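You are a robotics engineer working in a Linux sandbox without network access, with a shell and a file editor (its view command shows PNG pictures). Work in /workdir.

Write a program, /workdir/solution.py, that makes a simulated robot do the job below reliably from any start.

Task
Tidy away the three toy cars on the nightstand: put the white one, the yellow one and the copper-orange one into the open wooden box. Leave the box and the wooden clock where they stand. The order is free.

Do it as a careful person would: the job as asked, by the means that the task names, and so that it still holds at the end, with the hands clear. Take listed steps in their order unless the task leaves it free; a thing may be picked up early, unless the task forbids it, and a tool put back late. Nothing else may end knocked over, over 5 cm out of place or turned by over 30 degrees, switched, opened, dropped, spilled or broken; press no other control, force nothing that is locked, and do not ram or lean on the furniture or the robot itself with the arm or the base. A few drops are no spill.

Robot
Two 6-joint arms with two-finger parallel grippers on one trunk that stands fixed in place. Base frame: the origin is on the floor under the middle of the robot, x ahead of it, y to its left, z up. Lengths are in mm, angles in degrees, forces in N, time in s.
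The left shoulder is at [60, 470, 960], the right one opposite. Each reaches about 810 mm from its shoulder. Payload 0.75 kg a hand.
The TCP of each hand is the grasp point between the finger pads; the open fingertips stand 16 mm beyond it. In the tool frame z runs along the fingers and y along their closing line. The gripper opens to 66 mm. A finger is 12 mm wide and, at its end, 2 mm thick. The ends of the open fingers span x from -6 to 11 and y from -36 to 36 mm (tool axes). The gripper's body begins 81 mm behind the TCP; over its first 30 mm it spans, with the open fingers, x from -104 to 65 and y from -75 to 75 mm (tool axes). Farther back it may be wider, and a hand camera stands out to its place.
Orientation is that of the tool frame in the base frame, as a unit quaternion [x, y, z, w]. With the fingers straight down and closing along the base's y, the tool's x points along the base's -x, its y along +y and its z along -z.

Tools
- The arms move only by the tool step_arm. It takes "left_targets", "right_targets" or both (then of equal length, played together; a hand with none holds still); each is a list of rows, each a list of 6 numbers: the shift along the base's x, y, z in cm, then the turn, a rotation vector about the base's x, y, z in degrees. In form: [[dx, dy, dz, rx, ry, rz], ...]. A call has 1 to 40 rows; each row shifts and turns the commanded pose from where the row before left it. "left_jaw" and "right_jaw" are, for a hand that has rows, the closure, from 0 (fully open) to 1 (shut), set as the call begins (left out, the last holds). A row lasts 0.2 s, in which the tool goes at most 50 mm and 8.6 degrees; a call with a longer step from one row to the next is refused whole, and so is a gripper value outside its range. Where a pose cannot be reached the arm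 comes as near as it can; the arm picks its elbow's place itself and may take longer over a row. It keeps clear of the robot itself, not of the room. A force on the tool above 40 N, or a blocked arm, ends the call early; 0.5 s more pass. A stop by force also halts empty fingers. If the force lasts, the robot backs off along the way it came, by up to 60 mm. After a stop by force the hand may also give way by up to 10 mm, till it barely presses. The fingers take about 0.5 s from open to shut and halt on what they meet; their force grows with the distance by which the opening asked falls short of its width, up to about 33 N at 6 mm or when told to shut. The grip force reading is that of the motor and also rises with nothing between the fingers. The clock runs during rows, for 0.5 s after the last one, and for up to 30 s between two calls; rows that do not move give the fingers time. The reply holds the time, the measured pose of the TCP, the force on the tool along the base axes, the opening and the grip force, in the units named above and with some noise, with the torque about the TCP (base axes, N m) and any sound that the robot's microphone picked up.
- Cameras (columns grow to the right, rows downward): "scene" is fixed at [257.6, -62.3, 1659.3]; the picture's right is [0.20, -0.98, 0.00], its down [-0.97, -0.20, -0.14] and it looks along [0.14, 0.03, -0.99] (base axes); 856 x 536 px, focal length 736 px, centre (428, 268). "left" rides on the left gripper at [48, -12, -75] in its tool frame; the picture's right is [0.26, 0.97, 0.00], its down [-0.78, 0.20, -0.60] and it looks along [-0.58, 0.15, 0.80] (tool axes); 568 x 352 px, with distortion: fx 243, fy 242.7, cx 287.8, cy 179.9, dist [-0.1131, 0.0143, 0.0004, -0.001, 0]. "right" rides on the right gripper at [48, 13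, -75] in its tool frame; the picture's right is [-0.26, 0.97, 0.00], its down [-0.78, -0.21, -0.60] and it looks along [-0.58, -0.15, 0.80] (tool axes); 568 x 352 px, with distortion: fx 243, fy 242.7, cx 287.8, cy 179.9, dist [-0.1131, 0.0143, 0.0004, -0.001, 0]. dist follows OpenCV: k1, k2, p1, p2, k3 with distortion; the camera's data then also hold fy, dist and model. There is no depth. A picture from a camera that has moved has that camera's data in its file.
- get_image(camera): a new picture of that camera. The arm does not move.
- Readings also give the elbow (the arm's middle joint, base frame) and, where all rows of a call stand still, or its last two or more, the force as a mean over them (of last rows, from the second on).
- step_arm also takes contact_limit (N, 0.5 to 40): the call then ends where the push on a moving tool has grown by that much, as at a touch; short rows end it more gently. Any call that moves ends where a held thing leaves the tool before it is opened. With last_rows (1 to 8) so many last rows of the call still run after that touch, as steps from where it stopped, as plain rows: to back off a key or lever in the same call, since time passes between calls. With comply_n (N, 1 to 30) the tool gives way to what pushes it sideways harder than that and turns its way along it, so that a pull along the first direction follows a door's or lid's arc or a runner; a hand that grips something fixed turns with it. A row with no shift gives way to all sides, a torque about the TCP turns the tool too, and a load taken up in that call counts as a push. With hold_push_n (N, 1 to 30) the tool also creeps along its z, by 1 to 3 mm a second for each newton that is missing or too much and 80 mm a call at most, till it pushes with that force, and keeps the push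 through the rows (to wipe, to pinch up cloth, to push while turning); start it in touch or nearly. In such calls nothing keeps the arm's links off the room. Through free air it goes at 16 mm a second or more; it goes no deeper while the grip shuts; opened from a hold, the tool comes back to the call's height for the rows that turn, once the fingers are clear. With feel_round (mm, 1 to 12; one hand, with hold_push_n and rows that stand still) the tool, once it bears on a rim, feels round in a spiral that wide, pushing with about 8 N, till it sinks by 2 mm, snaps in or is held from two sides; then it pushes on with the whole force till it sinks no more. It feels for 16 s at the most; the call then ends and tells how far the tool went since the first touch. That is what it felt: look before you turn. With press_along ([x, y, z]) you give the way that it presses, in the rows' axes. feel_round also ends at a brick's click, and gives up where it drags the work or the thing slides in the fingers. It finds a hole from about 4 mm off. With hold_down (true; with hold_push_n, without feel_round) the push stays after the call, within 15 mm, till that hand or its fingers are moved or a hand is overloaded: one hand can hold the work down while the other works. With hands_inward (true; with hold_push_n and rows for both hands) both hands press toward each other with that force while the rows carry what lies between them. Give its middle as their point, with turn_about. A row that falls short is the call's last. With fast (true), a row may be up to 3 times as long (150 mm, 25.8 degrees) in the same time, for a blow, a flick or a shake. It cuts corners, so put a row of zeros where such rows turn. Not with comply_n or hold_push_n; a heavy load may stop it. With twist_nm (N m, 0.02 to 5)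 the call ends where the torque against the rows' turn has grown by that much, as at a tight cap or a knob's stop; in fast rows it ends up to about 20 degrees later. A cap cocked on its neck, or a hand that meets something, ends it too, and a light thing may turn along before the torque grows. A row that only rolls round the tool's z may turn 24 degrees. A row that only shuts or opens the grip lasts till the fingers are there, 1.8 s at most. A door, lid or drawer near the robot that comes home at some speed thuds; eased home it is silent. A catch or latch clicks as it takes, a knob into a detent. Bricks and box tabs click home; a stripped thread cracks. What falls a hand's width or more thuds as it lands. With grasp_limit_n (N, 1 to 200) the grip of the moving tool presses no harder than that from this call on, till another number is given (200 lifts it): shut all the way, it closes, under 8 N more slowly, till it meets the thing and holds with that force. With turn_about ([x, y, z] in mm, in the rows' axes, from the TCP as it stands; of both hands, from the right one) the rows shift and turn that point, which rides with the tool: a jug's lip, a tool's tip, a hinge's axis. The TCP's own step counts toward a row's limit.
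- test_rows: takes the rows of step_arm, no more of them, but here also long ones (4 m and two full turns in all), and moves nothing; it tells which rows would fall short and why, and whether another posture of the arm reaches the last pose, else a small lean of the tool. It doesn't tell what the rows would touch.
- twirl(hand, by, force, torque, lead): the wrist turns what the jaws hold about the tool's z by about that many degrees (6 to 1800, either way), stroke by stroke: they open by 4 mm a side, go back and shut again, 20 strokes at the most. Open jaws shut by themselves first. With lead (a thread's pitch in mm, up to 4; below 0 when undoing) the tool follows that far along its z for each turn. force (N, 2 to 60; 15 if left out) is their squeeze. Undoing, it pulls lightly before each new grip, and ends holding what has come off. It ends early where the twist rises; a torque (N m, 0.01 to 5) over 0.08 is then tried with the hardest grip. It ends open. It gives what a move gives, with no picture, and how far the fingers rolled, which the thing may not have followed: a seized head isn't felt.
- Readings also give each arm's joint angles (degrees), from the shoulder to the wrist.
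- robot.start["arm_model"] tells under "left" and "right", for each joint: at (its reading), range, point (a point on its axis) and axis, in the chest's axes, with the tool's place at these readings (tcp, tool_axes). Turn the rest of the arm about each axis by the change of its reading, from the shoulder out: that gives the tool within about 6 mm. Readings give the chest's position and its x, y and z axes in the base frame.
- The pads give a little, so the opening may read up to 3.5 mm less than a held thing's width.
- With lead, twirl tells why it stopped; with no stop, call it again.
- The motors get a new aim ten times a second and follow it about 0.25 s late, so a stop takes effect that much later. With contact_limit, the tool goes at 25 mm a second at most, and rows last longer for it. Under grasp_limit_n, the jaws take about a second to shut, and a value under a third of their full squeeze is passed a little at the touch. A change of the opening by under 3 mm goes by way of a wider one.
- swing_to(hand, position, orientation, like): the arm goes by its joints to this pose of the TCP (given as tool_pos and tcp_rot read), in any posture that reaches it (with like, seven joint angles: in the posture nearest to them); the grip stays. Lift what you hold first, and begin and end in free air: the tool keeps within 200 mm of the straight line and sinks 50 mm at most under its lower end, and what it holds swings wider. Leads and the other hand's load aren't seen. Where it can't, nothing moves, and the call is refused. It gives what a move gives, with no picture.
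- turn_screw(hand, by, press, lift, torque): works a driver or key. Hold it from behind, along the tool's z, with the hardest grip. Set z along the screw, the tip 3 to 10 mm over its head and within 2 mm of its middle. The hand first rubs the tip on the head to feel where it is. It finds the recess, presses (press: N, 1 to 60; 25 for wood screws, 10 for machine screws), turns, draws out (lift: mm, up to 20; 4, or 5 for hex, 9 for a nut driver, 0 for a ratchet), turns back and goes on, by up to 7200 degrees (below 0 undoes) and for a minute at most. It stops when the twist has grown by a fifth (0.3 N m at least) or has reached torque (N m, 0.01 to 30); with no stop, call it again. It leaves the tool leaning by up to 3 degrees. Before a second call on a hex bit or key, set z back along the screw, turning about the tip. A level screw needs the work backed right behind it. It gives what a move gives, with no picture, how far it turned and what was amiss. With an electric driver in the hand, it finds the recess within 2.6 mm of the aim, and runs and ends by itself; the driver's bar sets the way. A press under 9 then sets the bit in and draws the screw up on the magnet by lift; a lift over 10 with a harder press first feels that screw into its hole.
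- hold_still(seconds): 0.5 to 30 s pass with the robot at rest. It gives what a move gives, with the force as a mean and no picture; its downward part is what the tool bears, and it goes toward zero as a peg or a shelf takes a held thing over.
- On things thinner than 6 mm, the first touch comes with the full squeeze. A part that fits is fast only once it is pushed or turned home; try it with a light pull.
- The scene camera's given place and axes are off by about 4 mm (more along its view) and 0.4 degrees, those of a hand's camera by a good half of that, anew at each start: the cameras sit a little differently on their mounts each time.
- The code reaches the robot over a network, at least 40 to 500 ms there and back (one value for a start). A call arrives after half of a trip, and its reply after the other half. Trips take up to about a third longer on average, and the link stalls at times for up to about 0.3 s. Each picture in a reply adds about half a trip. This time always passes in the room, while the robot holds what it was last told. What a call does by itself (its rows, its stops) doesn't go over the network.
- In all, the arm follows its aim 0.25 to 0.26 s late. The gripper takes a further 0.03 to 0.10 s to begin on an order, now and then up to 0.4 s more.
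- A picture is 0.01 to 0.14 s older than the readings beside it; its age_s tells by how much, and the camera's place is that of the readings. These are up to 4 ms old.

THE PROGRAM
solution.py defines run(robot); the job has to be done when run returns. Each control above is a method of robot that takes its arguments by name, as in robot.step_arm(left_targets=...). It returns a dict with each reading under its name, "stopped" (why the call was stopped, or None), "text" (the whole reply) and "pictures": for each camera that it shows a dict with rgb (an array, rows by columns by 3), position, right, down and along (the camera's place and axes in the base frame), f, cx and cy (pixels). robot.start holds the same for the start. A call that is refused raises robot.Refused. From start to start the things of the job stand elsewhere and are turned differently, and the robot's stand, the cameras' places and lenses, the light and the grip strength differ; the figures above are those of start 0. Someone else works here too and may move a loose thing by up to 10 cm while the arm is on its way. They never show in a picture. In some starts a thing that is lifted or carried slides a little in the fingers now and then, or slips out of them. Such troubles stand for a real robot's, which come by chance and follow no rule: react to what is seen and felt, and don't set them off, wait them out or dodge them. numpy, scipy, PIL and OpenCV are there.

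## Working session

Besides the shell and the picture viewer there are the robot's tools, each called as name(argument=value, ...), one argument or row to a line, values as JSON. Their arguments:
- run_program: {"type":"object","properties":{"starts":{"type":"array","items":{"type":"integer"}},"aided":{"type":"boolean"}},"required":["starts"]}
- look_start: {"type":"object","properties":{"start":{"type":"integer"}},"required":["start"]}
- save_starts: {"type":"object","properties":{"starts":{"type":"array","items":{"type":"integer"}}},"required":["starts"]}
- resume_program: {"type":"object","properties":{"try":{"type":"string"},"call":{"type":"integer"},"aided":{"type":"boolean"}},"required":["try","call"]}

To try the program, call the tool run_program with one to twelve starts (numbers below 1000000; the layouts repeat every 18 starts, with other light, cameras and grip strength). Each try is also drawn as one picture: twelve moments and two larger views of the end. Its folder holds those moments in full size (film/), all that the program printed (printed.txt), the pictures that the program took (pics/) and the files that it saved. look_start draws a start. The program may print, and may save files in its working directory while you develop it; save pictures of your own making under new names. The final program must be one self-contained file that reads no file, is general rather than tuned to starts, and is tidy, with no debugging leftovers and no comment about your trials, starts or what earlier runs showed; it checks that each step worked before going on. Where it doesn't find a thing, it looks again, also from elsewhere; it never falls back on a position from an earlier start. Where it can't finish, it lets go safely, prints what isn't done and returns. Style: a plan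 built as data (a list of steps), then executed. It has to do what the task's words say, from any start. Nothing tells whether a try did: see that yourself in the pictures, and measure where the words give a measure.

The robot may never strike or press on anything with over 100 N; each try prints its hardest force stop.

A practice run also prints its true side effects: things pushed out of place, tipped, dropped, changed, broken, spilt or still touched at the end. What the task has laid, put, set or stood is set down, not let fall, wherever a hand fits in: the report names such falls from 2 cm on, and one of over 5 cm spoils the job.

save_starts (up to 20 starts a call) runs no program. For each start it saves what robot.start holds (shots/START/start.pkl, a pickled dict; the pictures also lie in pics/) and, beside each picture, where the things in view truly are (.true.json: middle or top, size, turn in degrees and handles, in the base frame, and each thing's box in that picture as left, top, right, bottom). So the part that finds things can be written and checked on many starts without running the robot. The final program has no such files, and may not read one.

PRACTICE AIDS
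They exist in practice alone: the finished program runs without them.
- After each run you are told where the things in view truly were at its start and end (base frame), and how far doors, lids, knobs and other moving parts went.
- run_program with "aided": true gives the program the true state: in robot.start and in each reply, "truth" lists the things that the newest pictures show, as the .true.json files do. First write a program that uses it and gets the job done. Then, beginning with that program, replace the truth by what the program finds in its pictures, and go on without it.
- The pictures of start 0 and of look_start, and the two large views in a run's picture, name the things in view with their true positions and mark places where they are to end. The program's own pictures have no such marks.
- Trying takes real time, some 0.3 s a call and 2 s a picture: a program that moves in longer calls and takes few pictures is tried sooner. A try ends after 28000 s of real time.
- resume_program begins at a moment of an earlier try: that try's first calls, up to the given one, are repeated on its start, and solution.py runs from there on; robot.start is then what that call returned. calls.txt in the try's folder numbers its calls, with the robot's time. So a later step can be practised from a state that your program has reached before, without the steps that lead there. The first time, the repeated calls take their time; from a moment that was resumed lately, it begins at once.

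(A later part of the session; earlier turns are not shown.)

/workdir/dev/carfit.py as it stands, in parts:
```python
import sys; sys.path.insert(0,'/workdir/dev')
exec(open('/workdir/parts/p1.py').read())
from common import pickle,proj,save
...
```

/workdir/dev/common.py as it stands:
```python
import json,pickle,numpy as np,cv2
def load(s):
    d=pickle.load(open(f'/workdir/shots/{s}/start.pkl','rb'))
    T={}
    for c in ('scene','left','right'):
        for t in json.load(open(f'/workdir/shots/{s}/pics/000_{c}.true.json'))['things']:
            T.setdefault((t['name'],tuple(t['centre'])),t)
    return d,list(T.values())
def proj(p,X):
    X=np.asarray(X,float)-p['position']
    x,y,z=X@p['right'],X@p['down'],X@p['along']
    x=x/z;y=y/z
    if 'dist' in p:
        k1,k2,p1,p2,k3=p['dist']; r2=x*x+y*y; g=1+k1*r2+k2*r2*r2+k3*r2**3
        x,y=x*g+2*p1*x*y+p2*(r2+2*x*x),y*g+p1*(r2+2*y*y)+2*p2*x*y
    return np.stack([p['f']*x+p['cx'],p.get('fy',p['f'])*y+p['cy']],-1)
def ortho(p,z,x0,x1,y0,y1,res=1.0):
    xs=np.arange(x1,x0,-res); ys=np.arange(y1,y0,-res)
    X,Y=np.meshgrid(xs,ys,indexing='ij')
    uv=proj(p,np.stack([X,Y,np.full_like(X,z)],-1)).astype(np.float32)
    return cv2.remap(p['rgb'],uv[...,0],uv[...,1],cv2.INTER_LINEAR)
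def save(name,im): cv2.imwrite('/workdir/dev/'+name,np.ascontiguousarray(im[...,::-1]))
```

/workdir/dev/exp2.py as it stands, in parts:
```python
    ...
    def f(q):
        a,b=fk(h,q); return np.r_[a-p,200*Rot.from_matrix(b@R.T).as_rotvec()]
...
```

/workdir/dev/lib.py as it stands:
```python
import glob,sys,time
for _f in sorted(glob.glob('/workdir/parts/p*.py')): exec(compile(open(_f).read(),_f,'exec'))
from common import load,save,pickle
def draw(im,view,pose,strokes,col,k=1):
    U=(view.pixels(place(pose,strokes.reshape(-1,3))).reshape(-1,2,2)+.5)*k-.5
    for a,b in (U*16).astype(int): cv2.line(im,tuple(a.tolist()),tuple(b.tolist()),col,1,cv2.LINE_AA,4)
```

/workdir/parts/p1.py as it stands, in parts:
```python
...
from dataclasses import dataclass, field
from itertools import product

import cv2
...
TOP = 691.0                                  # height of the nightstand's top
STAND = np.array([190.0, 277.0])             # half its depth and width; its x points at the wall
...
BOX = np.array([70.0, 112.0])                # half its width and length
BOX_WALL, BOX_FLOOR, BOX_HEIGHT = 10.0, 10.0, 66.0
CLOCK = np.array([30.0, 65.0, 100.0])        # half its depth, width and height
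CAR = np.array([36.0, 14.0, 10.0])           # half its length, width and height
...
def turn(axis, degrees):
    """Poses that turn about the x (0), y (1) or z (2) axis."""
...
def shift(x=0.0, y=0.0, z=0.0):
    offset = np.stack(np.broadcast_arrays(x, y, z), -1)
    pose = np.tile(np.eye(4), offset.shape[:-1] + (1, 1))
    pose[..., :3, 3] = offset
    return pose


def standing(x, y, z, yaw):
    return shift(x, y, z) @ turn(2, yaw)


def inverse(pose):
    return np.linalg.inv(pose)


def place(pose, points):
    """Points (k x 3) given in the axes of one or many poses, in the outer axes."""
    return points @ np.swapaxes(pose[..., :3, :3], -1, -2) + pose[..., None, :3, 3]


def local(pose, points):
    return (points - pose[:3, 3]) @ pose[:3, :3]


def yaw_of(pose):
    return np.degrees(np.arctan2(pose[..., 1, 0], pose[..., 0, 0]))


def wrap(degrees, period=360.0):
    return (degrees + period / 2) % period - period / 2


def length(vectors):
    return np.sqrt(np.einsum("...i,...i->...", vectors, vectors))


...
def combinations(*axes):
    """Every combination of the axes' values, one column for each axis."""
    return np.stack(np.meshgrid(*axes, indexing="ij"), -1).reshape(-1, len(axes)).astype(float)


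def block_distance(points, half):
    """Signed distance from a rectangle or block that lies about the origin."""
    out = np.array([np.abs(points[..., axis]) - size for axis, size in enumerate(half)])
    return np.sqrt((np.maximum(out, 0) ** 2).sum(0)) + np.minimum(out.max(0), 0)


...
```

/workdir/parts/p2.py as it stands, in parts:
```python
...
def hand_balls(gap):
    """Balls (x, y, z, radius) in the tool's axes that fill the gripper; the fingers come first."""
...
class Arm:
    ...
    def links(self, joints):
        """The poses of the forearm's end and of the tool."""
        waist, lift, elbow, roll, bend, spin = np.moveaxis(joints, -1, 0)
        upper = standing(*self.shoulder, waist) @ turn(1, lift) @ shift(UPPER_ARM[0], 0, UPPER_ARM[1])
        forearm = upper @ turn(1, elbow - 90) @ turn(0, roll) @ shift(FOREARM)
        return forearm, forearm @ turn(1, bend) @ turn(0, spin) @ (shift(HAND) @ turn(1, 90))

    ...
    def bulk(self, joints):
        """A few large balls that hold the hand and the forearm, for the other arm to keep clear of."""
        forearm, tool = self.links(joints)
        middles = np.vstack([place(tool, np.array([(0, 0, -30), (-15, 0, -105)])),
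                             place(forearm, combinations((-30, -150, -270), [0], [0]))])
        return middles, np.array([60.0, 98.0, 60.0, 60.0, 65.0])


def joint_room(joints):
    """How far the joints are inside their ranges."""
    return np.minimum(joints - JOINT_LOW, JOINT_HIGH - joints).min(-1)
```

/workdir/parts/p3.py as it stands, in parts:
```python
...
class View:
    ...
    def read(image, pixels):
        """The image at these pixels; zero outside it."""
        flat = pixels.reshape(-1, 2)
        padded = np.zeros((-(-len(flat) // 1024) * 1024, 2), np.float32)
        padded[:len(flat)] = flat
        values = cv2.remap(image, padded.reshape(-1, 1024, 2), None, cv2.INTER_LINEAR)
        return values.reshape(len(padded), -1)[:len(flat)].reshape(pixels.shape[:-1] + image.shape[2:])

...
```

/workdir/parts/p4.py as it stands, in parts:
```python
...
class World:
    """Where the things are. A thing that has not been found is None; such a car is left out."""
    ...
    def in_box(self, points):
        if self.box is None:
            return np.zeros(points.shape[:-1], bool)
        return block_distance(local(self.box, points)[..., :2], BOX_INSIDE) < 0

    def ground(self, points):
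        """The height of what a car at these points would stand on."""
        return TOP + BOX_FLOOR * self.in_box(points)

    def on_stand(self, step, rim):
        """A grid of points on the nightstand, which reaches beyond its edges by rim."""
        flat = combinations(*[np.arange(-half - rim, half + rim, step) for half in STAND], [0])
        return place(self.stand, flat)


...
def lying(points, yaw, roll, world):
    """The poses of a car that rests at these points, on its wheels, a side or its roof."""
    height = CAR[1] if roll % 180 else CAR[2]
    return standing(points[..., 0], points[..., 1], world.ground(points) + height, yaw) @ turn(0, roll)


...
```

```bash
cd /workdir; cat > parts/p5.py <<'EOF'
# ---------------------------------------------------------------- keeping clear

LAMP_OUTLINE = np.array([(0, 1005), (97, 1005), (158, 1148), (37, 1450)], float)        # radius, z
WALL = (shift(STAND[0] + 510), np.array([500.0, 3000.0, 3000.0]))                       # in the nightstand's axes
BEDPOST = (shift(130, -STAND[1] - 185), np.array([70.0, 80.0, 3000.0]))
CAR_BALLS = combinations((-23, -8, 8, 23), [0], [0])
MM_PER_DEGREE = np.array([8.0, 8.0, 6.0, 2.5, 3.5, 1.2])
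TOO_RISKY = 0.8


def lamp_distance(points):
    radius, height = length(points[..., :2]), points[..., 2]
    squared, inside = np.inf, True
    for (r, z), (dr, dz) in zip(LAMP_OUTLINE.tolist(), np.diff(LAMP_OUTLINE, axis=0).tolist()):
        along = np.clip(((radius - r) * dr + (height - z) * dz) / (dr * dr + dz * dz), 0, 1)
        squared = np.minimum(squared, (radius - r - along * dr) ** 2 + (height - z - along * dz) ** 2)
        inside = inside & ((radius - r) * dz < (height - z) * dr)
    return np.where(inside, -1, 1) * np.sqrt(squared)


def box_distance(points):
    """Signed distance from the walls of the box."""
    beside = block_distance(points, BOX - BOX_WALL / 2)
    return block_distance(np.stack([beside, points[..., 2]], -1), (BOX_WALL / 2, BOX_HEIGHT))


def spline_matrix(samples):
    """Turns ten knots into so many samples of a smooth curve from the first knot to the last."""
    return BSpline(np.clip(np.arange(-3, 11), 0, 7), np.eye(10), 3)(np.linspace(0, 7, samples))


class Space:
    """The room as one arm has to mind it. A risk is near 0 in free air and about 1 at a touch.

    Each obstacle is a pose, a signed distance in its axes, and the mm over which its risk fades.
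    """

    def __init__(self, world, arm, other_arm_balls, without=None):
        self.world, self.arm = world, arm
        back_strip = world.stand @ shift(STAND[0] - 70), (70, STAND[1], 2 * CLOCK[2])
        blocks = [(*DESK, 8), (*(back_strip if world.clock is None else (world.clock, CLOCK)), 9)]
        blocks += [(world.stand @ pose, half, 10) for pose, half in (WALL, BEDPOST)]
        blocks += [(pose, CAR, 3) for name, pose in world.cars.items() if name != without]
        self.obstacles = [(world.lamp, lamp_distance, 11)] + [(world.box, box_distance, 5)] * (world.box is not None)
        self.obstacles += [(pose, partial(block_distance, half=half), fade) for pose, half, fade in blocks]
        self.obstacles += [(shift(*middle), lambda points, radius=radius: length(points) - radius, 10)
                           for middle, radius in zip(*other_arm_balls)]

    def ball_risk(self, middles, radii, airborne, caution=1.0):
        """The risk of sets of balls; the airborne ones among them have to clear the ground as well."""
        def square(distance, fade):
            return np.exp(np.clip(2 * (radii - distance) / (fade * caution), -30, 60)).sum(-1)

        squares = square(np.where(airborne, middles[..., 2] - self.world.ground(middles), np.inf), 6)
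        centres = middles.mean(-2)
        extent = (length(middles - centres[..., None, :]) + radii).max(-1)
        for pose, distance, fade in self.obstacles:
            near = distance(local(pose, centres)) < extent + 6 * fade * caution
            squares[near] += square(distance(local(pose, middles[near])), fade)
        return np.sqrt(squares)

    def risk(self, joints, gap, load=None, landing=False, caution=1.0):
        """The risk of postures; load is the pose of a held car in the tool's axes."""
        forearm, tool = self.arm.links(joints)
        hand = hand_balls(gap)
        parts = [(tool, hand[:FINGER_BALLS], not landing), (tool, hand[FINGER_BALLS:], True),
                 (forearm, FOREARM_BALLS, True)]
        risk = np.exp(np.minimum(-1.8 - joint_room(joints), 30))
        if load is not None:
            parts.append((tool @ load, CAR_BALLS, not landing))
            risk += 0.2 * expit(block_distance(local(self.world.stand, tool[..., :3, 3]), STAND) / 15)
        return risk + np.sqrt(sum(self.ball_risk(place(pose, balls[:, :3]), balls[:, 3], airborne, caution) ** 2
                                  for pose, balls, airborne in parts))

    def rate(self, stages, gap, loads=None):
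        """The greatest risk along each of many short moves near the ground, given as poses for each stage."""
        joints = self.arm.joints(np.array(stages)).reshape(len(stages), -1, 6)
        risks = np.where(joint_room(joints).min(0) > 0, 0.0, np.inf)
        for stage in joints:
            left = np.flatnonzero(risks < 4 * TOO_RISKY)
            for some in np.array_split(left, 1 + len(left) // 1000):
                load = None if loads is None else loads[some]
                risks[some] = np.maximum(risks[some], self.risk(stage[some], gap, load, landing=True))
        return risks.reshape(stages[0].shape[:-2])

    def raised(self, tools, height, lean):
        """The tool higher up, and leaning so that the wrist comes down toward the shoulder."""
        x, y, z = np.moveaxis(tools[..., :3, 3], -1, 0)
        bearing = np.degrees(np.arctan2(y - self.arm.shoulder[1], x - self.arm.shoulder[0]))
        return standing(x, y, z + height, bearing) @ turn(1, -lean) @ turn(2, -bearing) @ shift(-x, -y, -z) @ tools

    def seeds(self, start, goal):
        """Rough ways between two postures as ten knots each: straight, or by raised and drawn-in postures."""
        def via(joints, height, lean):
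            found = self.arm.joints(self.raised(self.arm.tool(joints), height, lean))
            return np.clip(joints + wrap(found - joints), JOINT_LOW, JOINT_HIGH)

        ways = [(0, 0), (50, 10), (90, 10), (90, 30), (-90, 20)]
        seeds = [np.linspace(start, goal, 10)]
        for first, second, drawn_in in product(ways, ways, (0, 1)):
            ends = via(start, *first), via(goal, *second)
            middle = np.mean(ends, 0) + drawn_in * np.array([0, -20, 25, 0, 0, 0])
            corners = np.column_stack([start, ends[0], middle, ends[1], goal])
            seeds.append(np.column_stack([np.interp(range(10), (0, 2, 4.5, 7, 9), joint) for joint in corners]))
        return np.array(seeds)

    def route(self, start, goal, gap, load=None, landing=False):
        """A smooth path of postures that keeps clear of everything, or None."""
        def toll(joints):
            return np.log1p(self.risk(joints, gap, load, landing, caution=1.4))

        def cost(free, span):
            knots = np.vstack([start * MM_PER_DEGREE, free.reshape(-1, 6), goal * MM_PER_DEGREE])
            tolls = toll((spline @ knots + probes) / MM_PER_DEGREE)
            steps, stiffness = np.diff(knots, axis=0), 0.03 * (len(knots) - 1) / span
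            slope = span * spline.T @ ((tolls[1:] - tolls[0]).T / 0.05) / len(spline)
            slope = slope[1:-1] - 2 * stiffness * np.diff(steps, axis=0)
            return span * tolls[0].mean() + stiffness * (steps ** 2).sum(), slope.ravel()

        spline, probes, seeds = spline_matrix(40), 0.05 * np.eye(7, 6, -1)[:, None], self.seeds(start, goal)
        spans = length(np.diff(seeds, axis=1) * MM_PER_DEGREE).sum(1) + 20
        least = 1.1 * self.risk(np.array([start, goal]), gap, load, landing).max()
        found = []
        for index in np.argsort(spans * (toll(spline @ seeds).mean(1) + 0.03))[[0, 2, 6, 14]]:
            fit = minimize(cost, (seeds[index, 1:-1] * MM_PER_DEGREE).ravel(), (spans[index],), "L-BFGS-B", jac=True,
                           options={"maxfun": 70})
            path = spline_matrix(160) @ np.vstack([start, fit.x.reshape(-1, 6) / MM_PER_DEGREE, goal])
            found.append((self.risk(path, gap, load, landing).max(), path))
            if found[-1][0] < max(0.25, least):
                break
        peak, path = min(found, key=lambda entry: entry[0])
        return path if peak < max(TOO_RISKY, least) else None


# ---------------------------------------------------------------- choosing where to take and leave a car

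GRIP_POINT = 8.0                             # where on the fingers a car is held, as z of the tool
PICK_GAP, REST_GAP, RELEASE_GAP = 50.0, 33.0, 39.0
STANDOFF = 60.0                              # the hand looks at a car from this far back
HOVER = 85.0                                 # and at the box from this far above the set-down
TILTS = np.arange(-50.0, 51.0, 10.0)
RELAY_COST = 0.15


def gripping(points, yaw, tilt, roll, gap):
    """Poses of the tool whose fingers straddle these points of the ground, the lowest tip touching it."""
    lean = turn(2, yaw) @ turn(0, roll) @ turn(1, -tilt) @ FINGERS_DOWN @ shift(0, 0, -GRIP_POINT)
    lowest = place(lean, combinations((-6, 6), (-gap / 2, gap / 2), [FINGER_TIP]))[..., 2].min(-1)
    return shift(points[..., 0], points[..., 1], points[..., 2] - lowest) @ lean


def load_at(tilt):
    """The pose, in the tool's axes, of a car that was gripped at this tilt."""
    return inverse(gripping(np.zeros(3), 0.0, tilt, 0.0, 0.0)) @ shift(0, 0, CAR[2])


def footing(world, poses):
    """The points of the ground under these poses."""
    points = poses[..., :3, 3].copy()
    points[..., 2] = world.ground(points)
    return points


def pitch_cost(degrees):
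    """The cost of setting a car down with one end so much lower than the other."""
    return 0.03 * (degrees / 10) ** 2 + 0.01 * (degrees / 10) ** 4


def approach_cost(space, tools, tilt):
    stages = [tools @ shift(0, 0, -back) for back in (0, STANDOFF / 2, STANDOFF)]
    return space.rate(stages, PICK_GAP) + 0.06 * (tilt / 50) ** 2


def grips(space, car):
    """Poses of the tool that take this car, and their costs; the first axis runs over TILTS."""
    flip, skew, roll = combinations((0, 180), np.arange(-30, 31, 7.5), np.arange(-12, 13, 6)).T
    tools = gripping(footing(space.world, car), yaw_of(car) + flip + skew, TILTS[:, None], roll, PICK_GAP)
    return tools, approach_cost(space, tools, TILTS[:, None]) + 0.25 * (skew / 30) ** 2 + 0.3 * (roll / 12) ** 2


@dataclass
class Rests:
    """Ways to set a car down: where it will stand, the tool there and above it, its tilt, and the cost."""
    spots: np.ndarray
    tools: np.ndarray
    hovers: np.ndarray
    tilts: np.ndarray
    costs: np.ndarray

    def __getitem__(self, which):
        return Rests(*(values[which] for values in vars(self).values()))

    def costs_after(self, tilt):
        """The costs for a car that was gripped at this tilt, or at each of several."""
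        return self.costs + pitch_cost(self.tilts - np.asarray(tilt)[..., None])


def box_rests(space):
    """Ways to set a car down in the box: a random search that keeps the best one of each kind."""
    def rated(rows):
        x, y, yaw, tilt, roll, lean = rows.T
        spots = space.world.box @ standing(x, y, BOX_FLOOR + CAR[2], yaw)
        tools = gripping(footing(space.world, spots), yaw_of(spots), tilt, roll, REST_GAP)
        stages = [space.raised(tools, HOVER * part, lean * part ** 1.5) for part in (0, 1, 0.35, 0.7)]
        costs = space.rate(stages, REST_GAP, load_at(tilt)) + 1.5 * pitch_cost(roll) + 0.02 * (lean / 30) ** 2
        return Rests(spots, tools, stages[1], tilt, costs)

    low, high = np.array([-42, -85, -180, -50, -22, -10]), np.array([42, 85, 180, 50, 22, 45])
    random = np.random.default_rng(0)
    rows = random.uniform(0.8 * low, 0.8 * high, (12000, 6)) * (1, 1, 1.25, 1.25, 1, 1)
    for spread in (1.0, 0.7, 0.5, 0.3, 0.0):
        rests = rated(rows)
        order = np.argsort(rests.costs)[:np.isfinite(rests.costs).sum()]
        kept = order[np.sort(np.unique(rows[order, :4] // (20, 14, 20, 25), axis=0, return_index=True)[1])[:700]]
        varied = np.repeat(rows[kept], 5, 0) + spread * random.normal(0, (7, 9, 12, 8, 7, 10), (5 * len(kept), 6))
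        varied[:, 2] = wrap(varied[:, 2])
        rows = np.vstack([rows[kept], np.clip(varied, low, high)])
    return rests[kept]


def crowding(spots, later, to_come):
    """For each spot in the box: what it adds to the cost of the cars to come, which have the later rests."""
    later = later[np.argsort(later.costs)[:400]]
    if not to_come or not len(spots) or not len(later.spots):
        return 0.0
    outline = np.vstack([combinations((-36, -18, 0, 18, 36), (-14, 14), [0]), combinations((-9, 9), (-24, 24), [0])])
    points = place(later.spots, outline)

    def costs_beside(cars):
        gaps = np.array([block_distance(local(car, points), CAR[:2]).min(-1) for car in cars])
        return later.costs + np.where(gaps > 0, 1.5 * np.exp(-np.abs(gaps) / 3), 9.0)

    costs = costs_beside(spots)
    if to_come > 1:
        second = np.argsort(costs, axis=1)[:, :48:3]
        third = np.maximum(costs[:, None], costs_beside(later.spots)[second]).min(-1)
        costs = np.take_along_axis(costs, second, 1) + third
    return costs.min(1) - costs.min()


def relay_rests(spaces, in_box):
    """For each hand, ways to set a car down on the nightstand, at the cost of boxing it from there."""
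    some_space = next(iter(spaces.values()))
    world = some_space.world
    points = world.on_stand(25, -45)
    spots = lying(points[~world.in_box(points)][:, None], np.arange(0, 180, 20), 0, world).reshape(-1, 4, 4)
    spots = spots[some_space.ball_risk(place(spots, CAR_BALLS[:, :3]), CAR_BALLS[:, 3], False, 2.0) < 0.15]
    spots = np.tile(np.array([spots, spots @ turn(2, 180)]), (len(TILTS), 1, 1, 1, 1))
    tilts = np.broadcast_to(TILTS[:, None, None], spots.shape[:3])
    tools = gripping(footing(world, spots), yaw_of(spots), tilts, 0.0, PICK_GAP)
    costs = {hand: approach_cost(space, tools, tilts) for hand, space in spaces.items()}
    choices = [in_box]
    for _ in range(2):
        onward = np.min([(costs[hand] + rests.costs_after(TILTS).min(1, initial=np.inf)[:, None, None]).min((0, 1))
                         for choice in choices for hand, rests in choice.items()], 0)
        totals = {hand: costs[hand] + onward + RELAY_COST for hand in spaces}
        choices.append({hand: Rests(spots, tools, tools @ shift(0, 0, -STANDOFF), tilts, total)[np.isfinite(total)]
                        for hand, total in totals.items()})
    return choices[-1]
EOF
python - <<'EOF'
p='/workdir/parts/p5.py'; s=open(p).read()
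s=s.replace("CAR_BALLS = combinations((-23, -8, 8, 23), [0], [0])","CAR_BALLS = combinations((-23, -8, 8, 23), [0], [0], [CAR[1]])")
open(p,'w').write(s)
p='/workdir/parts/p1.py'; s=open(p).read()
s=s.replace("from itertools import product\n","from functools import partial\nfrom itertools import product\n")
s=s.replace('''    return (points - pose[:3, 3]) @ pose[:3, :3]
''','''    return ((points - pose[:3, 3]).reshape(-1, 3) @ pose[:3, :3]).reshape(np.shape(points))
''')
open(p,'w').write(s)
EOF
cat > dev/tplan.py <<'EOF'
from lib import *
CLK={0:(666,-320),1:(616,-400),6:(666,-330),9:(680,90)}
def J(d,h): return np.delete(d[h+'_joint angles'],2)*([-1,1,1,-1,1,-1] if h=='left' else 1)
def true_world(s):
    d,T=load(s); g=lambda n:[t for t in T if n in t['name']]
    L=g('pend')[0]; B=g('box')[0]; K=g('clock'); K=K[0]['centre'] if K else [*CLK[s%18],791]
    St=standing(*L['centre'][:2],TOP,L['yaw']+90)@shift(-10,-49)
    w=World(standing(*L['centre'][:2],0,0),St,standing(*B['centre'][:2],TOP,B['yaw']),standing(*K[:2],TOP+100,L['yaw']+90))
    w.cars={f'c{i}':standing(*c['centre'][:2],TOP+10,c['yaw']) for i,c in enumerate(g('toy'))}
    return d,w
def clr(sp,q,gap,load=None):
    m,r=sp.arm.balls(q,gap)
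    if load is not None: m=np.concatenate([m,place(sp.arm.tool(q)@load,CAR_BALLS[:,:3])],-2); r=np.r_[r,[14]*4]
    D=[(f(local(P,m))-r).min() for P,f,_ in sp.obstacles]
    return f"L{D[0]:.0f} B{D[1]:.0f} K{D[3]:.0f} C{min(D[6:-5]+[999]):.0f} o{min([D[2]]+D[4:6]+D[-5:]):.0f} J{joint_room(q).min():.0f}"
def one(s):
    d,w=true_world(s); arms={h:Arm(h,d) for h in('left','right')}; out=[f'=== {s} box {w.box[:2,3]} {yaw_of(w.box):.0f}']
    park={'left':np.array([0,-35,125,0,88,0.]),'right':np.array([-30,-35,125,0,88,0.])}
    oth={'left':'right','right':'left'}
    S=lambda h,wo=None:Space(w,arms[h],arms[oth[h]].bulk(park[oth[h]]),wo)
    for it in range(7):
        todo=[n for n,c in w.cars.items() if not w.in_box(c[:3,3])]
        if not todo: break
        t0=time.time()
        inb={h:box_rests(S(h)) for h in arms}; t1=time.time()
        later=Rests(*[np.concatenate(x) for x in zip(*[vars(r).values() for r in inb.values()])])
        if len(later.costs)==0: out.append('  STUCK'); break
        ex=crowding(later.spots,later,len(todo)-1)+0*later.costs; nl=len(inb['left'].costs)
        inb['left'].costs+=ex[:nl]; inb['right'].costs+=ex[nl:]
        G={(n,h):grips(S(h,n),w.cars[n]) for n in todo for h in arms}
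        def moves(R,tag):
            for (n,h),(gt,gc) in G.items():
                if not len(R[h].costs): continue
                tot=gc.min(1)[:,None]+R[h].costs_after(TILTS); i,j=np.unravel_index(tot.argmin(),tot.shape)
                yield tot.min(),n,h,i,gt[i,gc[i].argmin()],R[h][j],tag
        mv=list(moves(inb,'BOX')); m=min(mv,key=lambda m:m[0]); t2=time.time()
        floor=min(r.costs.min(initial=99) for r in inb.values())
        if m[0]>floor+.35:
            mv+=list(moves(relay_rests({h:S(h) for h in arms},inb),'rel')); m=min(mv,key=lambda m:m[0])
        t3=time.time(); cost,n,h,ti,grip,rest,tag=m
        if not np.isfinite(cost): out.append('  STUCK'); break
        a=arms[h]; sp=S(h,n); load=load_at(TILTS[ti])
        ang=lambda T,c:np.round((np.degrees(np.arcsin(T[2,0]/np.hypot(T[2,0],T[2,2]))),np.degrees(np.arcsin(T[2,1])),wrap(np.degrees(np.arctan2(T[1,1],T[0,1]))-90-yaw_of(c),180))).astype(int)
        car2=rest.spots
        o=f"  {n}{w.cars[n][:2,3].round().astype(int)} {h[0]} {tag} {cost:.2f}/{floor:.2f} {ang(grip,w.cars[n])}->{ang(rest.tools,car2)[:2]} at {(local(w.box,car2[:3,3]) if tag=='BOX' else car2[:3,3])[:2].round().astype(int)} {wrap(yaw_of(car2)-yaw_of(w.box),180):.0f}"
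        o+=' |grip '+clr(sp,a.joints(grip@shift(0,0,-np.arange(0,61,10.))),PICK_GAP)
        o+=' |rest '+clr(sp,a.joints(shift(0,0,np.array([0,12.]))@rest.tools),REST_GAP,load)
        if ROUTES:
          for tag,q0,q1,gap,ld,spp,lg in(('carry',a.joints(shift(0,0,25)@grip),a.joints(rest.hovers),28,load,sp,False),('down',a.joints(rest.hovers),a.joints(shift(0,0,18)@rest.tools),28,load,sp,True)):
            p=spp.route(q0,q1,gap,ld,lg)
            o+=f' |{tag} '+('NONE' if p is None else clr(spp,p,gap,ld)+f' {spp.risk(p,gap,ld,lg).max():.2f}')
        out.append(o+(f" t {t1-t0:.0f} {t2-t1:.0f} {t3-t2:.0f} {time.time()-t3:.0f}"))
        w.cars[n]=car2
    return '\n'.join(out)
ROUTES='-r' in sys.argv
if __name__=='__main__':
    from multiprocessing import Pool
    for o in Pool(2).imap(one,[int(a) for a in sys.argv[1:] if a!='-r'] or range(18)): print(o,flush=True)
EOF
cd dev; export OMP_NUM_THREADS=1 OPENBLAS_NUM_THREADS=1; time python tplan.py -r 3 7 9 12 13 15 16 17
```

```text
=== 3 box [ 388. -157.] -102
  c2[ 472 -368] r BOX 0.51/0.30 [20  0 15]->[ 13 -10] at [ -2 -56] 2 |grip L68 B19 K21 C234 o141 J19 |rest L42 B16 K165 C101 o81 J21 |carry L75 B34 K21 C133 o64 J6 0.13 |down L39 B21 K153 C102 o64 J6 0.05 t 5 1 0 4
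  c1[430  48] l rel 0.46/0.18 [-10   6   0]->[-10   0] at [315 -11] 2 |grip L94 B96 K305 C11 o142 J4 |rest L122 B21 K303 C38 o51 J13 |carry L85 B31 K293 C23 o58 J7 0.05 |down L105 B21 K303 C38 o51 J15 0.03 t 4 1 1 5
  c1[315 -11] r BOX 0.19/0.18 [10  0  0]->[12  0] at [ 4 -5] 3 |grip L62 B33 K320 C30 o51 J5 |rest L39 B17 K133 C10 o113 J14 |carry L45 B21 K132 C25 o51 J5 0.08 |down L35 B19 K133 C18 o82 J4 0.06 t 4 1 0 4
  c0[420  -7] r BOX 0.17/0.14 [-20   0   0]->[-24  -2] at [-8 54] -68 |grip L47 B26 K273 C70 o115 J5 |rest L29 B13 K132 C10 o141 J10 |carry L41 B24 K140 C59 o83 J5 0.07 |down L27 B13 K132 C10 o106 J6 0.13 t 4 0 0 4
=== 7 box [ 514. -128.] -16
  c0[354 -84] r BOX 0.74/0.70 [30  0  0]->[36 -1] at [15 -9] 3 |grip L83 B62 K279 C132 o63 J4 |rest L21 B8 K121 C112 o97 J13 |carry L29 B31 K121 C122 o73 J7 0.07 |down L19 B8 K121 C124 o97 J16 0.34 t 4 1 0 4
  c2[ 521 -307] r BOX 0.85/0.65 [20  0  8]->[34  6] at [ 16 -66] -12 |grip L91 B24 K30 C117 o104 J1 |rest L16 B6 K74 C7 o116 J14 |carry L32 B21 K30 C61 o104 J4 0.09 |down L14 B9 K74 C21 o94 J16 0.44 t 3 0 0 4
  c1[518  57] l rel 0.44/0.23 [-20   0   0]->[-20   0] at [390  39] 36 |grip L111 B35 K272 C154 o86 J6 |rest L117 B69 K303 C147 o103 J10 |carry L85 B35 K272 C145 o76 J9 0.08 |down L101 B69 K303 C156 o89 J13 0.00 t 3 0 2 4
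  c1[390  39] r BOX 0.27/0.23 [-30   0   0]->[-38   2] at [-8 48] -77 |grip L97 B72 K309 C150 o70 J8 |rest L27 B10 K68 C8 o65 J7 |carry L47 B24 K84 C56 o58 J4 0.07 |down L23 B17 K46 C8 o65 J4 0.16 t 2 0 0 5
=== 9 box [439. 202.] 101
  c0[254 357] l BOX 0.62/0.56 [20  0  0]->[ 19 -10] at [23 42] -72 |grip L48 B72 K343 C48 o29 J11 |rest L28 B11 K189 C139 o80 J26 |carry L42 B29 K213 C59 o29 J5 0.10 |down L26 B16 K189 C140 o53 J17 0.16 t 4 1 0 3
  c1[412 409] l BOX 1.01/0.88 [-20   0   0]->[-22  10] at [-23  18] 45 |grip L29 B60 K282 C99 o61 J2 |rest L19 B6 K142 C2 o132 J4 |carry L4 B30 K155 C57 o60 J4 0.78 |down L4 B7 K142 C5 o98 J6 0.78 t 3 0 0 3
  c2[588  70] l rel 2.42/0.37 [ 30  12 -22]->[30  0] at [336 392] -1 |grip L2 B3 K17 C55 o163 J1 |rest L80 B99 K359 C132 o61 J11 |carry L5 B27 K17 C69 o44 J4 1.11 |down L94 B99 K353 C129 o55 J10 0.02 t 3 0 1 2
  c2[336 392] l BOX 0.41/0.37 [-30   0   0]->[-35   6] at [ 14 -34] -72 |grip L80 B116 K349 C152 o55 J5 |rest L18 B10 K134 C6 o138 J19 |carry L37 B20 K157 C57 o52 J5 0.07 |down L18 B19 K134 C7 o104 J22 0.27 t 3 0 0 3
=== 12 box [455. -85.] 76
  c2[ 464 -313] r BOX 0.75/0.72 [30  0  0]->[33 -6] at [12 51] 0 |grip L62 B63 K100 C249 o109 J16 |rest L19 B9 K159 C66 o137 J12 |carry L27 B27 K88 C110 o109 J11 0.12 |down L15 B11 K148 C69 o117 J11 0.28 t 5 1 0 4
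  c0[390  80] l rel 1.20/0.85 [-20   0   0]->[-20   0] at [315  39] -36 |grip L134 B25 K335 C62 o87 J14 |rest L145 B23 K329 C76 o36 J12 |carry L88 B34 K314 C36 o23 J16 0.11 |down L126 B27 K326 C84 o23 J14 0.09 t 4 1 1 3
  c0[315  39] r BOX 0.96/0.85 [-20   0   0]->[-27  12] at [ 11 -57] 64 |grip L101 B16 K329 C69 o23 J14 |rest L13 B5 K123 C33 o116 J7 |carry L50 B24 K128 C62 o36 J14 0.08 |down L10 B10 K123 C42 o73 J9 0.49 t 4 1 0 4
  c1[492  51] l rel 0.79/0.30 [-10  -6   0]->[-10   0] at [315  39] 64 |grip L72 B19 K256 C64 o88 J2 |rest L153 B21 K312 C71 o49 J20 |carry L81 B25 K254 C68 o45 J5 0.05 |down L116 B21 K312 C71 o45 J22 0.03 t 3 0 2 4
  c1[315  39] r BOX 0.61/0.30 [-20   0  15]->[-27 -11] at [-13  -7] 85 |grip L133 B48 K337 C98 o16 J0 |rest L26 B14 K171 C6 o139 J8 |carry L36 B21 K170 C59 o35 J4 0.08 |down L21 B22 K170 C9 o94 J10 0.18 t 4 0 0 5
=== 13 box [460. -86.] -94
  c2[ 479 -428] r BOX 1.03/0.91 [-10   0   0]->[-9 -4] at [-10 -60] 87 |grip L165 B190 K56 C362 o61 J19 |rest L14 B5 K202 C60 o131 J15 |carry L35 B13 K54 C103 o67 J8 0.09 |down L10 B5 K194 C68 o65 J8 0.57 t 4 1 0 3
  c0[327  43] r rel 1.07/0.80 [0 6 0]->[0 0] at [ 415 -411] 54 |grip L70 B25 K297 C39 o53 J5 |rest L154 B186 K109 C260 o117 J14 |carry L63 B23 K109 C56 o51 J5 0.05 |down L141 B190 K107 C266 o117 J16 0.01 t 3 1 1 2
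  c0[ 415 -411] r BOX 0.84/0.80 [-30   0   0]->[-38   7] at [23 22] 57 |grip L119 B157 K130 C230 o101 J13 |rest L40 B9 K156 C14 o121 J9 |carry L20 B20 K109 C65 o83 J7 0.20 |down L20 B10 K156 C15 o110 J11 0.20 t 3 1 0 3
  c1[432  40] l rel 0.90/0.51 [-20   0   0]->[-20   0] at [315  39] 14 |grip L100 B22 K278 C71 o139 J14 |rest L158 B30 K348 C71 o42 J7 |carry L80 B23 K278 C71 o41 J11 0.07 |down L128 B30 K348 C71 o41 J9 0.02 t 3 0 1 3
  c1[315  39] r rel 0.70/0.51 [0 0 0]->[0 0] at [ 415 -411] 54 |grip L69 B27 K313 C67 o48 J2 |rest L154 B186 K109 C220 o117 J14 |carry L62 B27 K109 C71 o47 J5 0.08 |down L141 B190 K107 C227 o117 J16 0.01 t 3 0 2 3
  c1[ 415 -411] r BOX 0.53/0.51 [-30   0   0]->[-33   2] at [-19  56] -74 |grip L119 B157 K130 C199 o101 J13 |rest L18 B8 K149 C3 o105 J12 |carry L29 B19 K62 C57 o104 J7 0.08 |down L16 B10 K149 C6 o98 J7 0.35 t 3 0 0 4
=== 15 box [425. -86.] 112
  c0[378  67] r BOX 0.61/0.58 [20  0  0]->[24 -6] at [-9  8] 8 |grip L75 B27 K304 C104 o40 J3 |rest L30 B14 K187 C124 o129 J10 |carry L71 B36 K187 C85 o58 J6 0.09 |down L26 B14 K187 C137 o86 J13 0.11 t 5 1 0 3
  c2[ 522 -266] r BOX 0.42/0.36 [20  0  0]->[25  3] at [-10  59] -8 |grip L47 B58 K31 C98 o105 J6 |rest L32 B8 K216 C6 o102 J10 |carry L39 B26 K27 C67 o65 J9 0.09 |down L28 B13 K206 C17 o67 J12 0.14 t 4 1 0 4
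  c1[541  58] l rel 0.77/0.19 [-20  -6 -22]->[-20   0] at [365  39] 68 |grip L135 B12 K267 C124 o48 J4 |rest L147 B30 K309 C82 o83 J16 |carry L80 B26 K255 C99 o48 J7 0.06 |down L117 B37 K309 C88 o62 J19 0.00 t 4 0 1 4
  c1[365  39] r BOX 0.26/0.23 [-30   0   0]->[-32   1] at [-18 -54] 60 |grip L128 B28 K322 C78 o43 J4 |rest L26 B10 K156 C7 o131 J13 |carry L30 B25 K156 C63 o68 J8 0.09 |down L21 B14 K156 C13 o106 J15 0.17 t 3 0 0 5
=== 16 box [ 424. -164.] 5
  c0[361  68] r BOX 0.30/0.26 [20  0 -8]->[25 -4] at [ 7 56] 6 |grip L64 B42 K322 C70 o54 J4 |rest L32 B12 K173 C118 o88 J7 |carry L28 B26 K174 C72 o57 J3 0.13 |down L28 B16 K173 C120 o75 J5 0.13 t 4 1 0 4
  c2[ 455 -346] r BOX 0.33/0.19 [0 0 0]->[-12  -2] at [ -2 -52] -11 |grip L84 B22 K27 C156 o142 J22 |rest L35 B13 K79 C55 o146 J18 |carry L39 B20 K27 C94 o106 J8 0.09 |down L30 B21 K79 C61 o140 J4 0.09 t 4 0 0 4
  c1[498  45] l rel 0.35/0.15 [-20   0  -8]->[-20   0] at [340  39] 15 |grip L81 B35 K286 C87 o93 J4 |rest L115 B47 K321 C103 o83 J9 |carry L79 B42 K268 C88 o86 J7 0.07 |down L91 B58 K317 C115 o85 J11 0.01 t 3 0 1 3
  c1[340  39] r BOX 0.15/0.15 [-10   0   0]->[-14   2] at [-3  3] -4 |grip L74 B38 K329 C104 o60 J6 |rest L25 B15 K130 C9 o145 J15 |carry L34 B21 K130 C57 o56 J3 0.07 |down L24 B20 K113 C16 o133 J3 0.16 t 3 0 0 5
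=== 17 box [ 374. -148.] -76
  c2[ 445 -299] r BOX 0.40/0.35 [10  0  0]->[6 6] at [ 1 -9] 0 |grip L86 B47 K32 C269 o150 J9 |rest L43 B22 K135 C136 o91 J15 |carry L55 B28 K32 C159 o84 J2 0.07 |down L39 B22 K135 C137 o70 J2 0.04 t 4 1 0 5
  c0[339  64] r BOX 0.29/0.24 [-20   0   0]->[-22   5] at [ 3 54] 65 |grip L107 B69 K344 C46 o40 J6 |rest L27 B13 K137 C15 o135 J15 |carry L42 B25 K135 C43 o59 J5 0.08 |down L25 B13 K135 C12 o99 J7 0.13 t 4 1 0 3
  c1[430  44] r BOX 0.47/0.23 [-20  -6 -15]->[-14   4] at [ -2 -61] 36 |grip L29 B42 K279 C93 o125 J2 |rest L41 B11 K175 C7 o60 J28 |carry L38 B27 K178 C67 o52 J5 0.06 |down L37 B13 K171 C11 o51 J9 0.11 t 3 0 0 4
real	2m26.408s
user	4m33.019s
sys	0m4.283s
```

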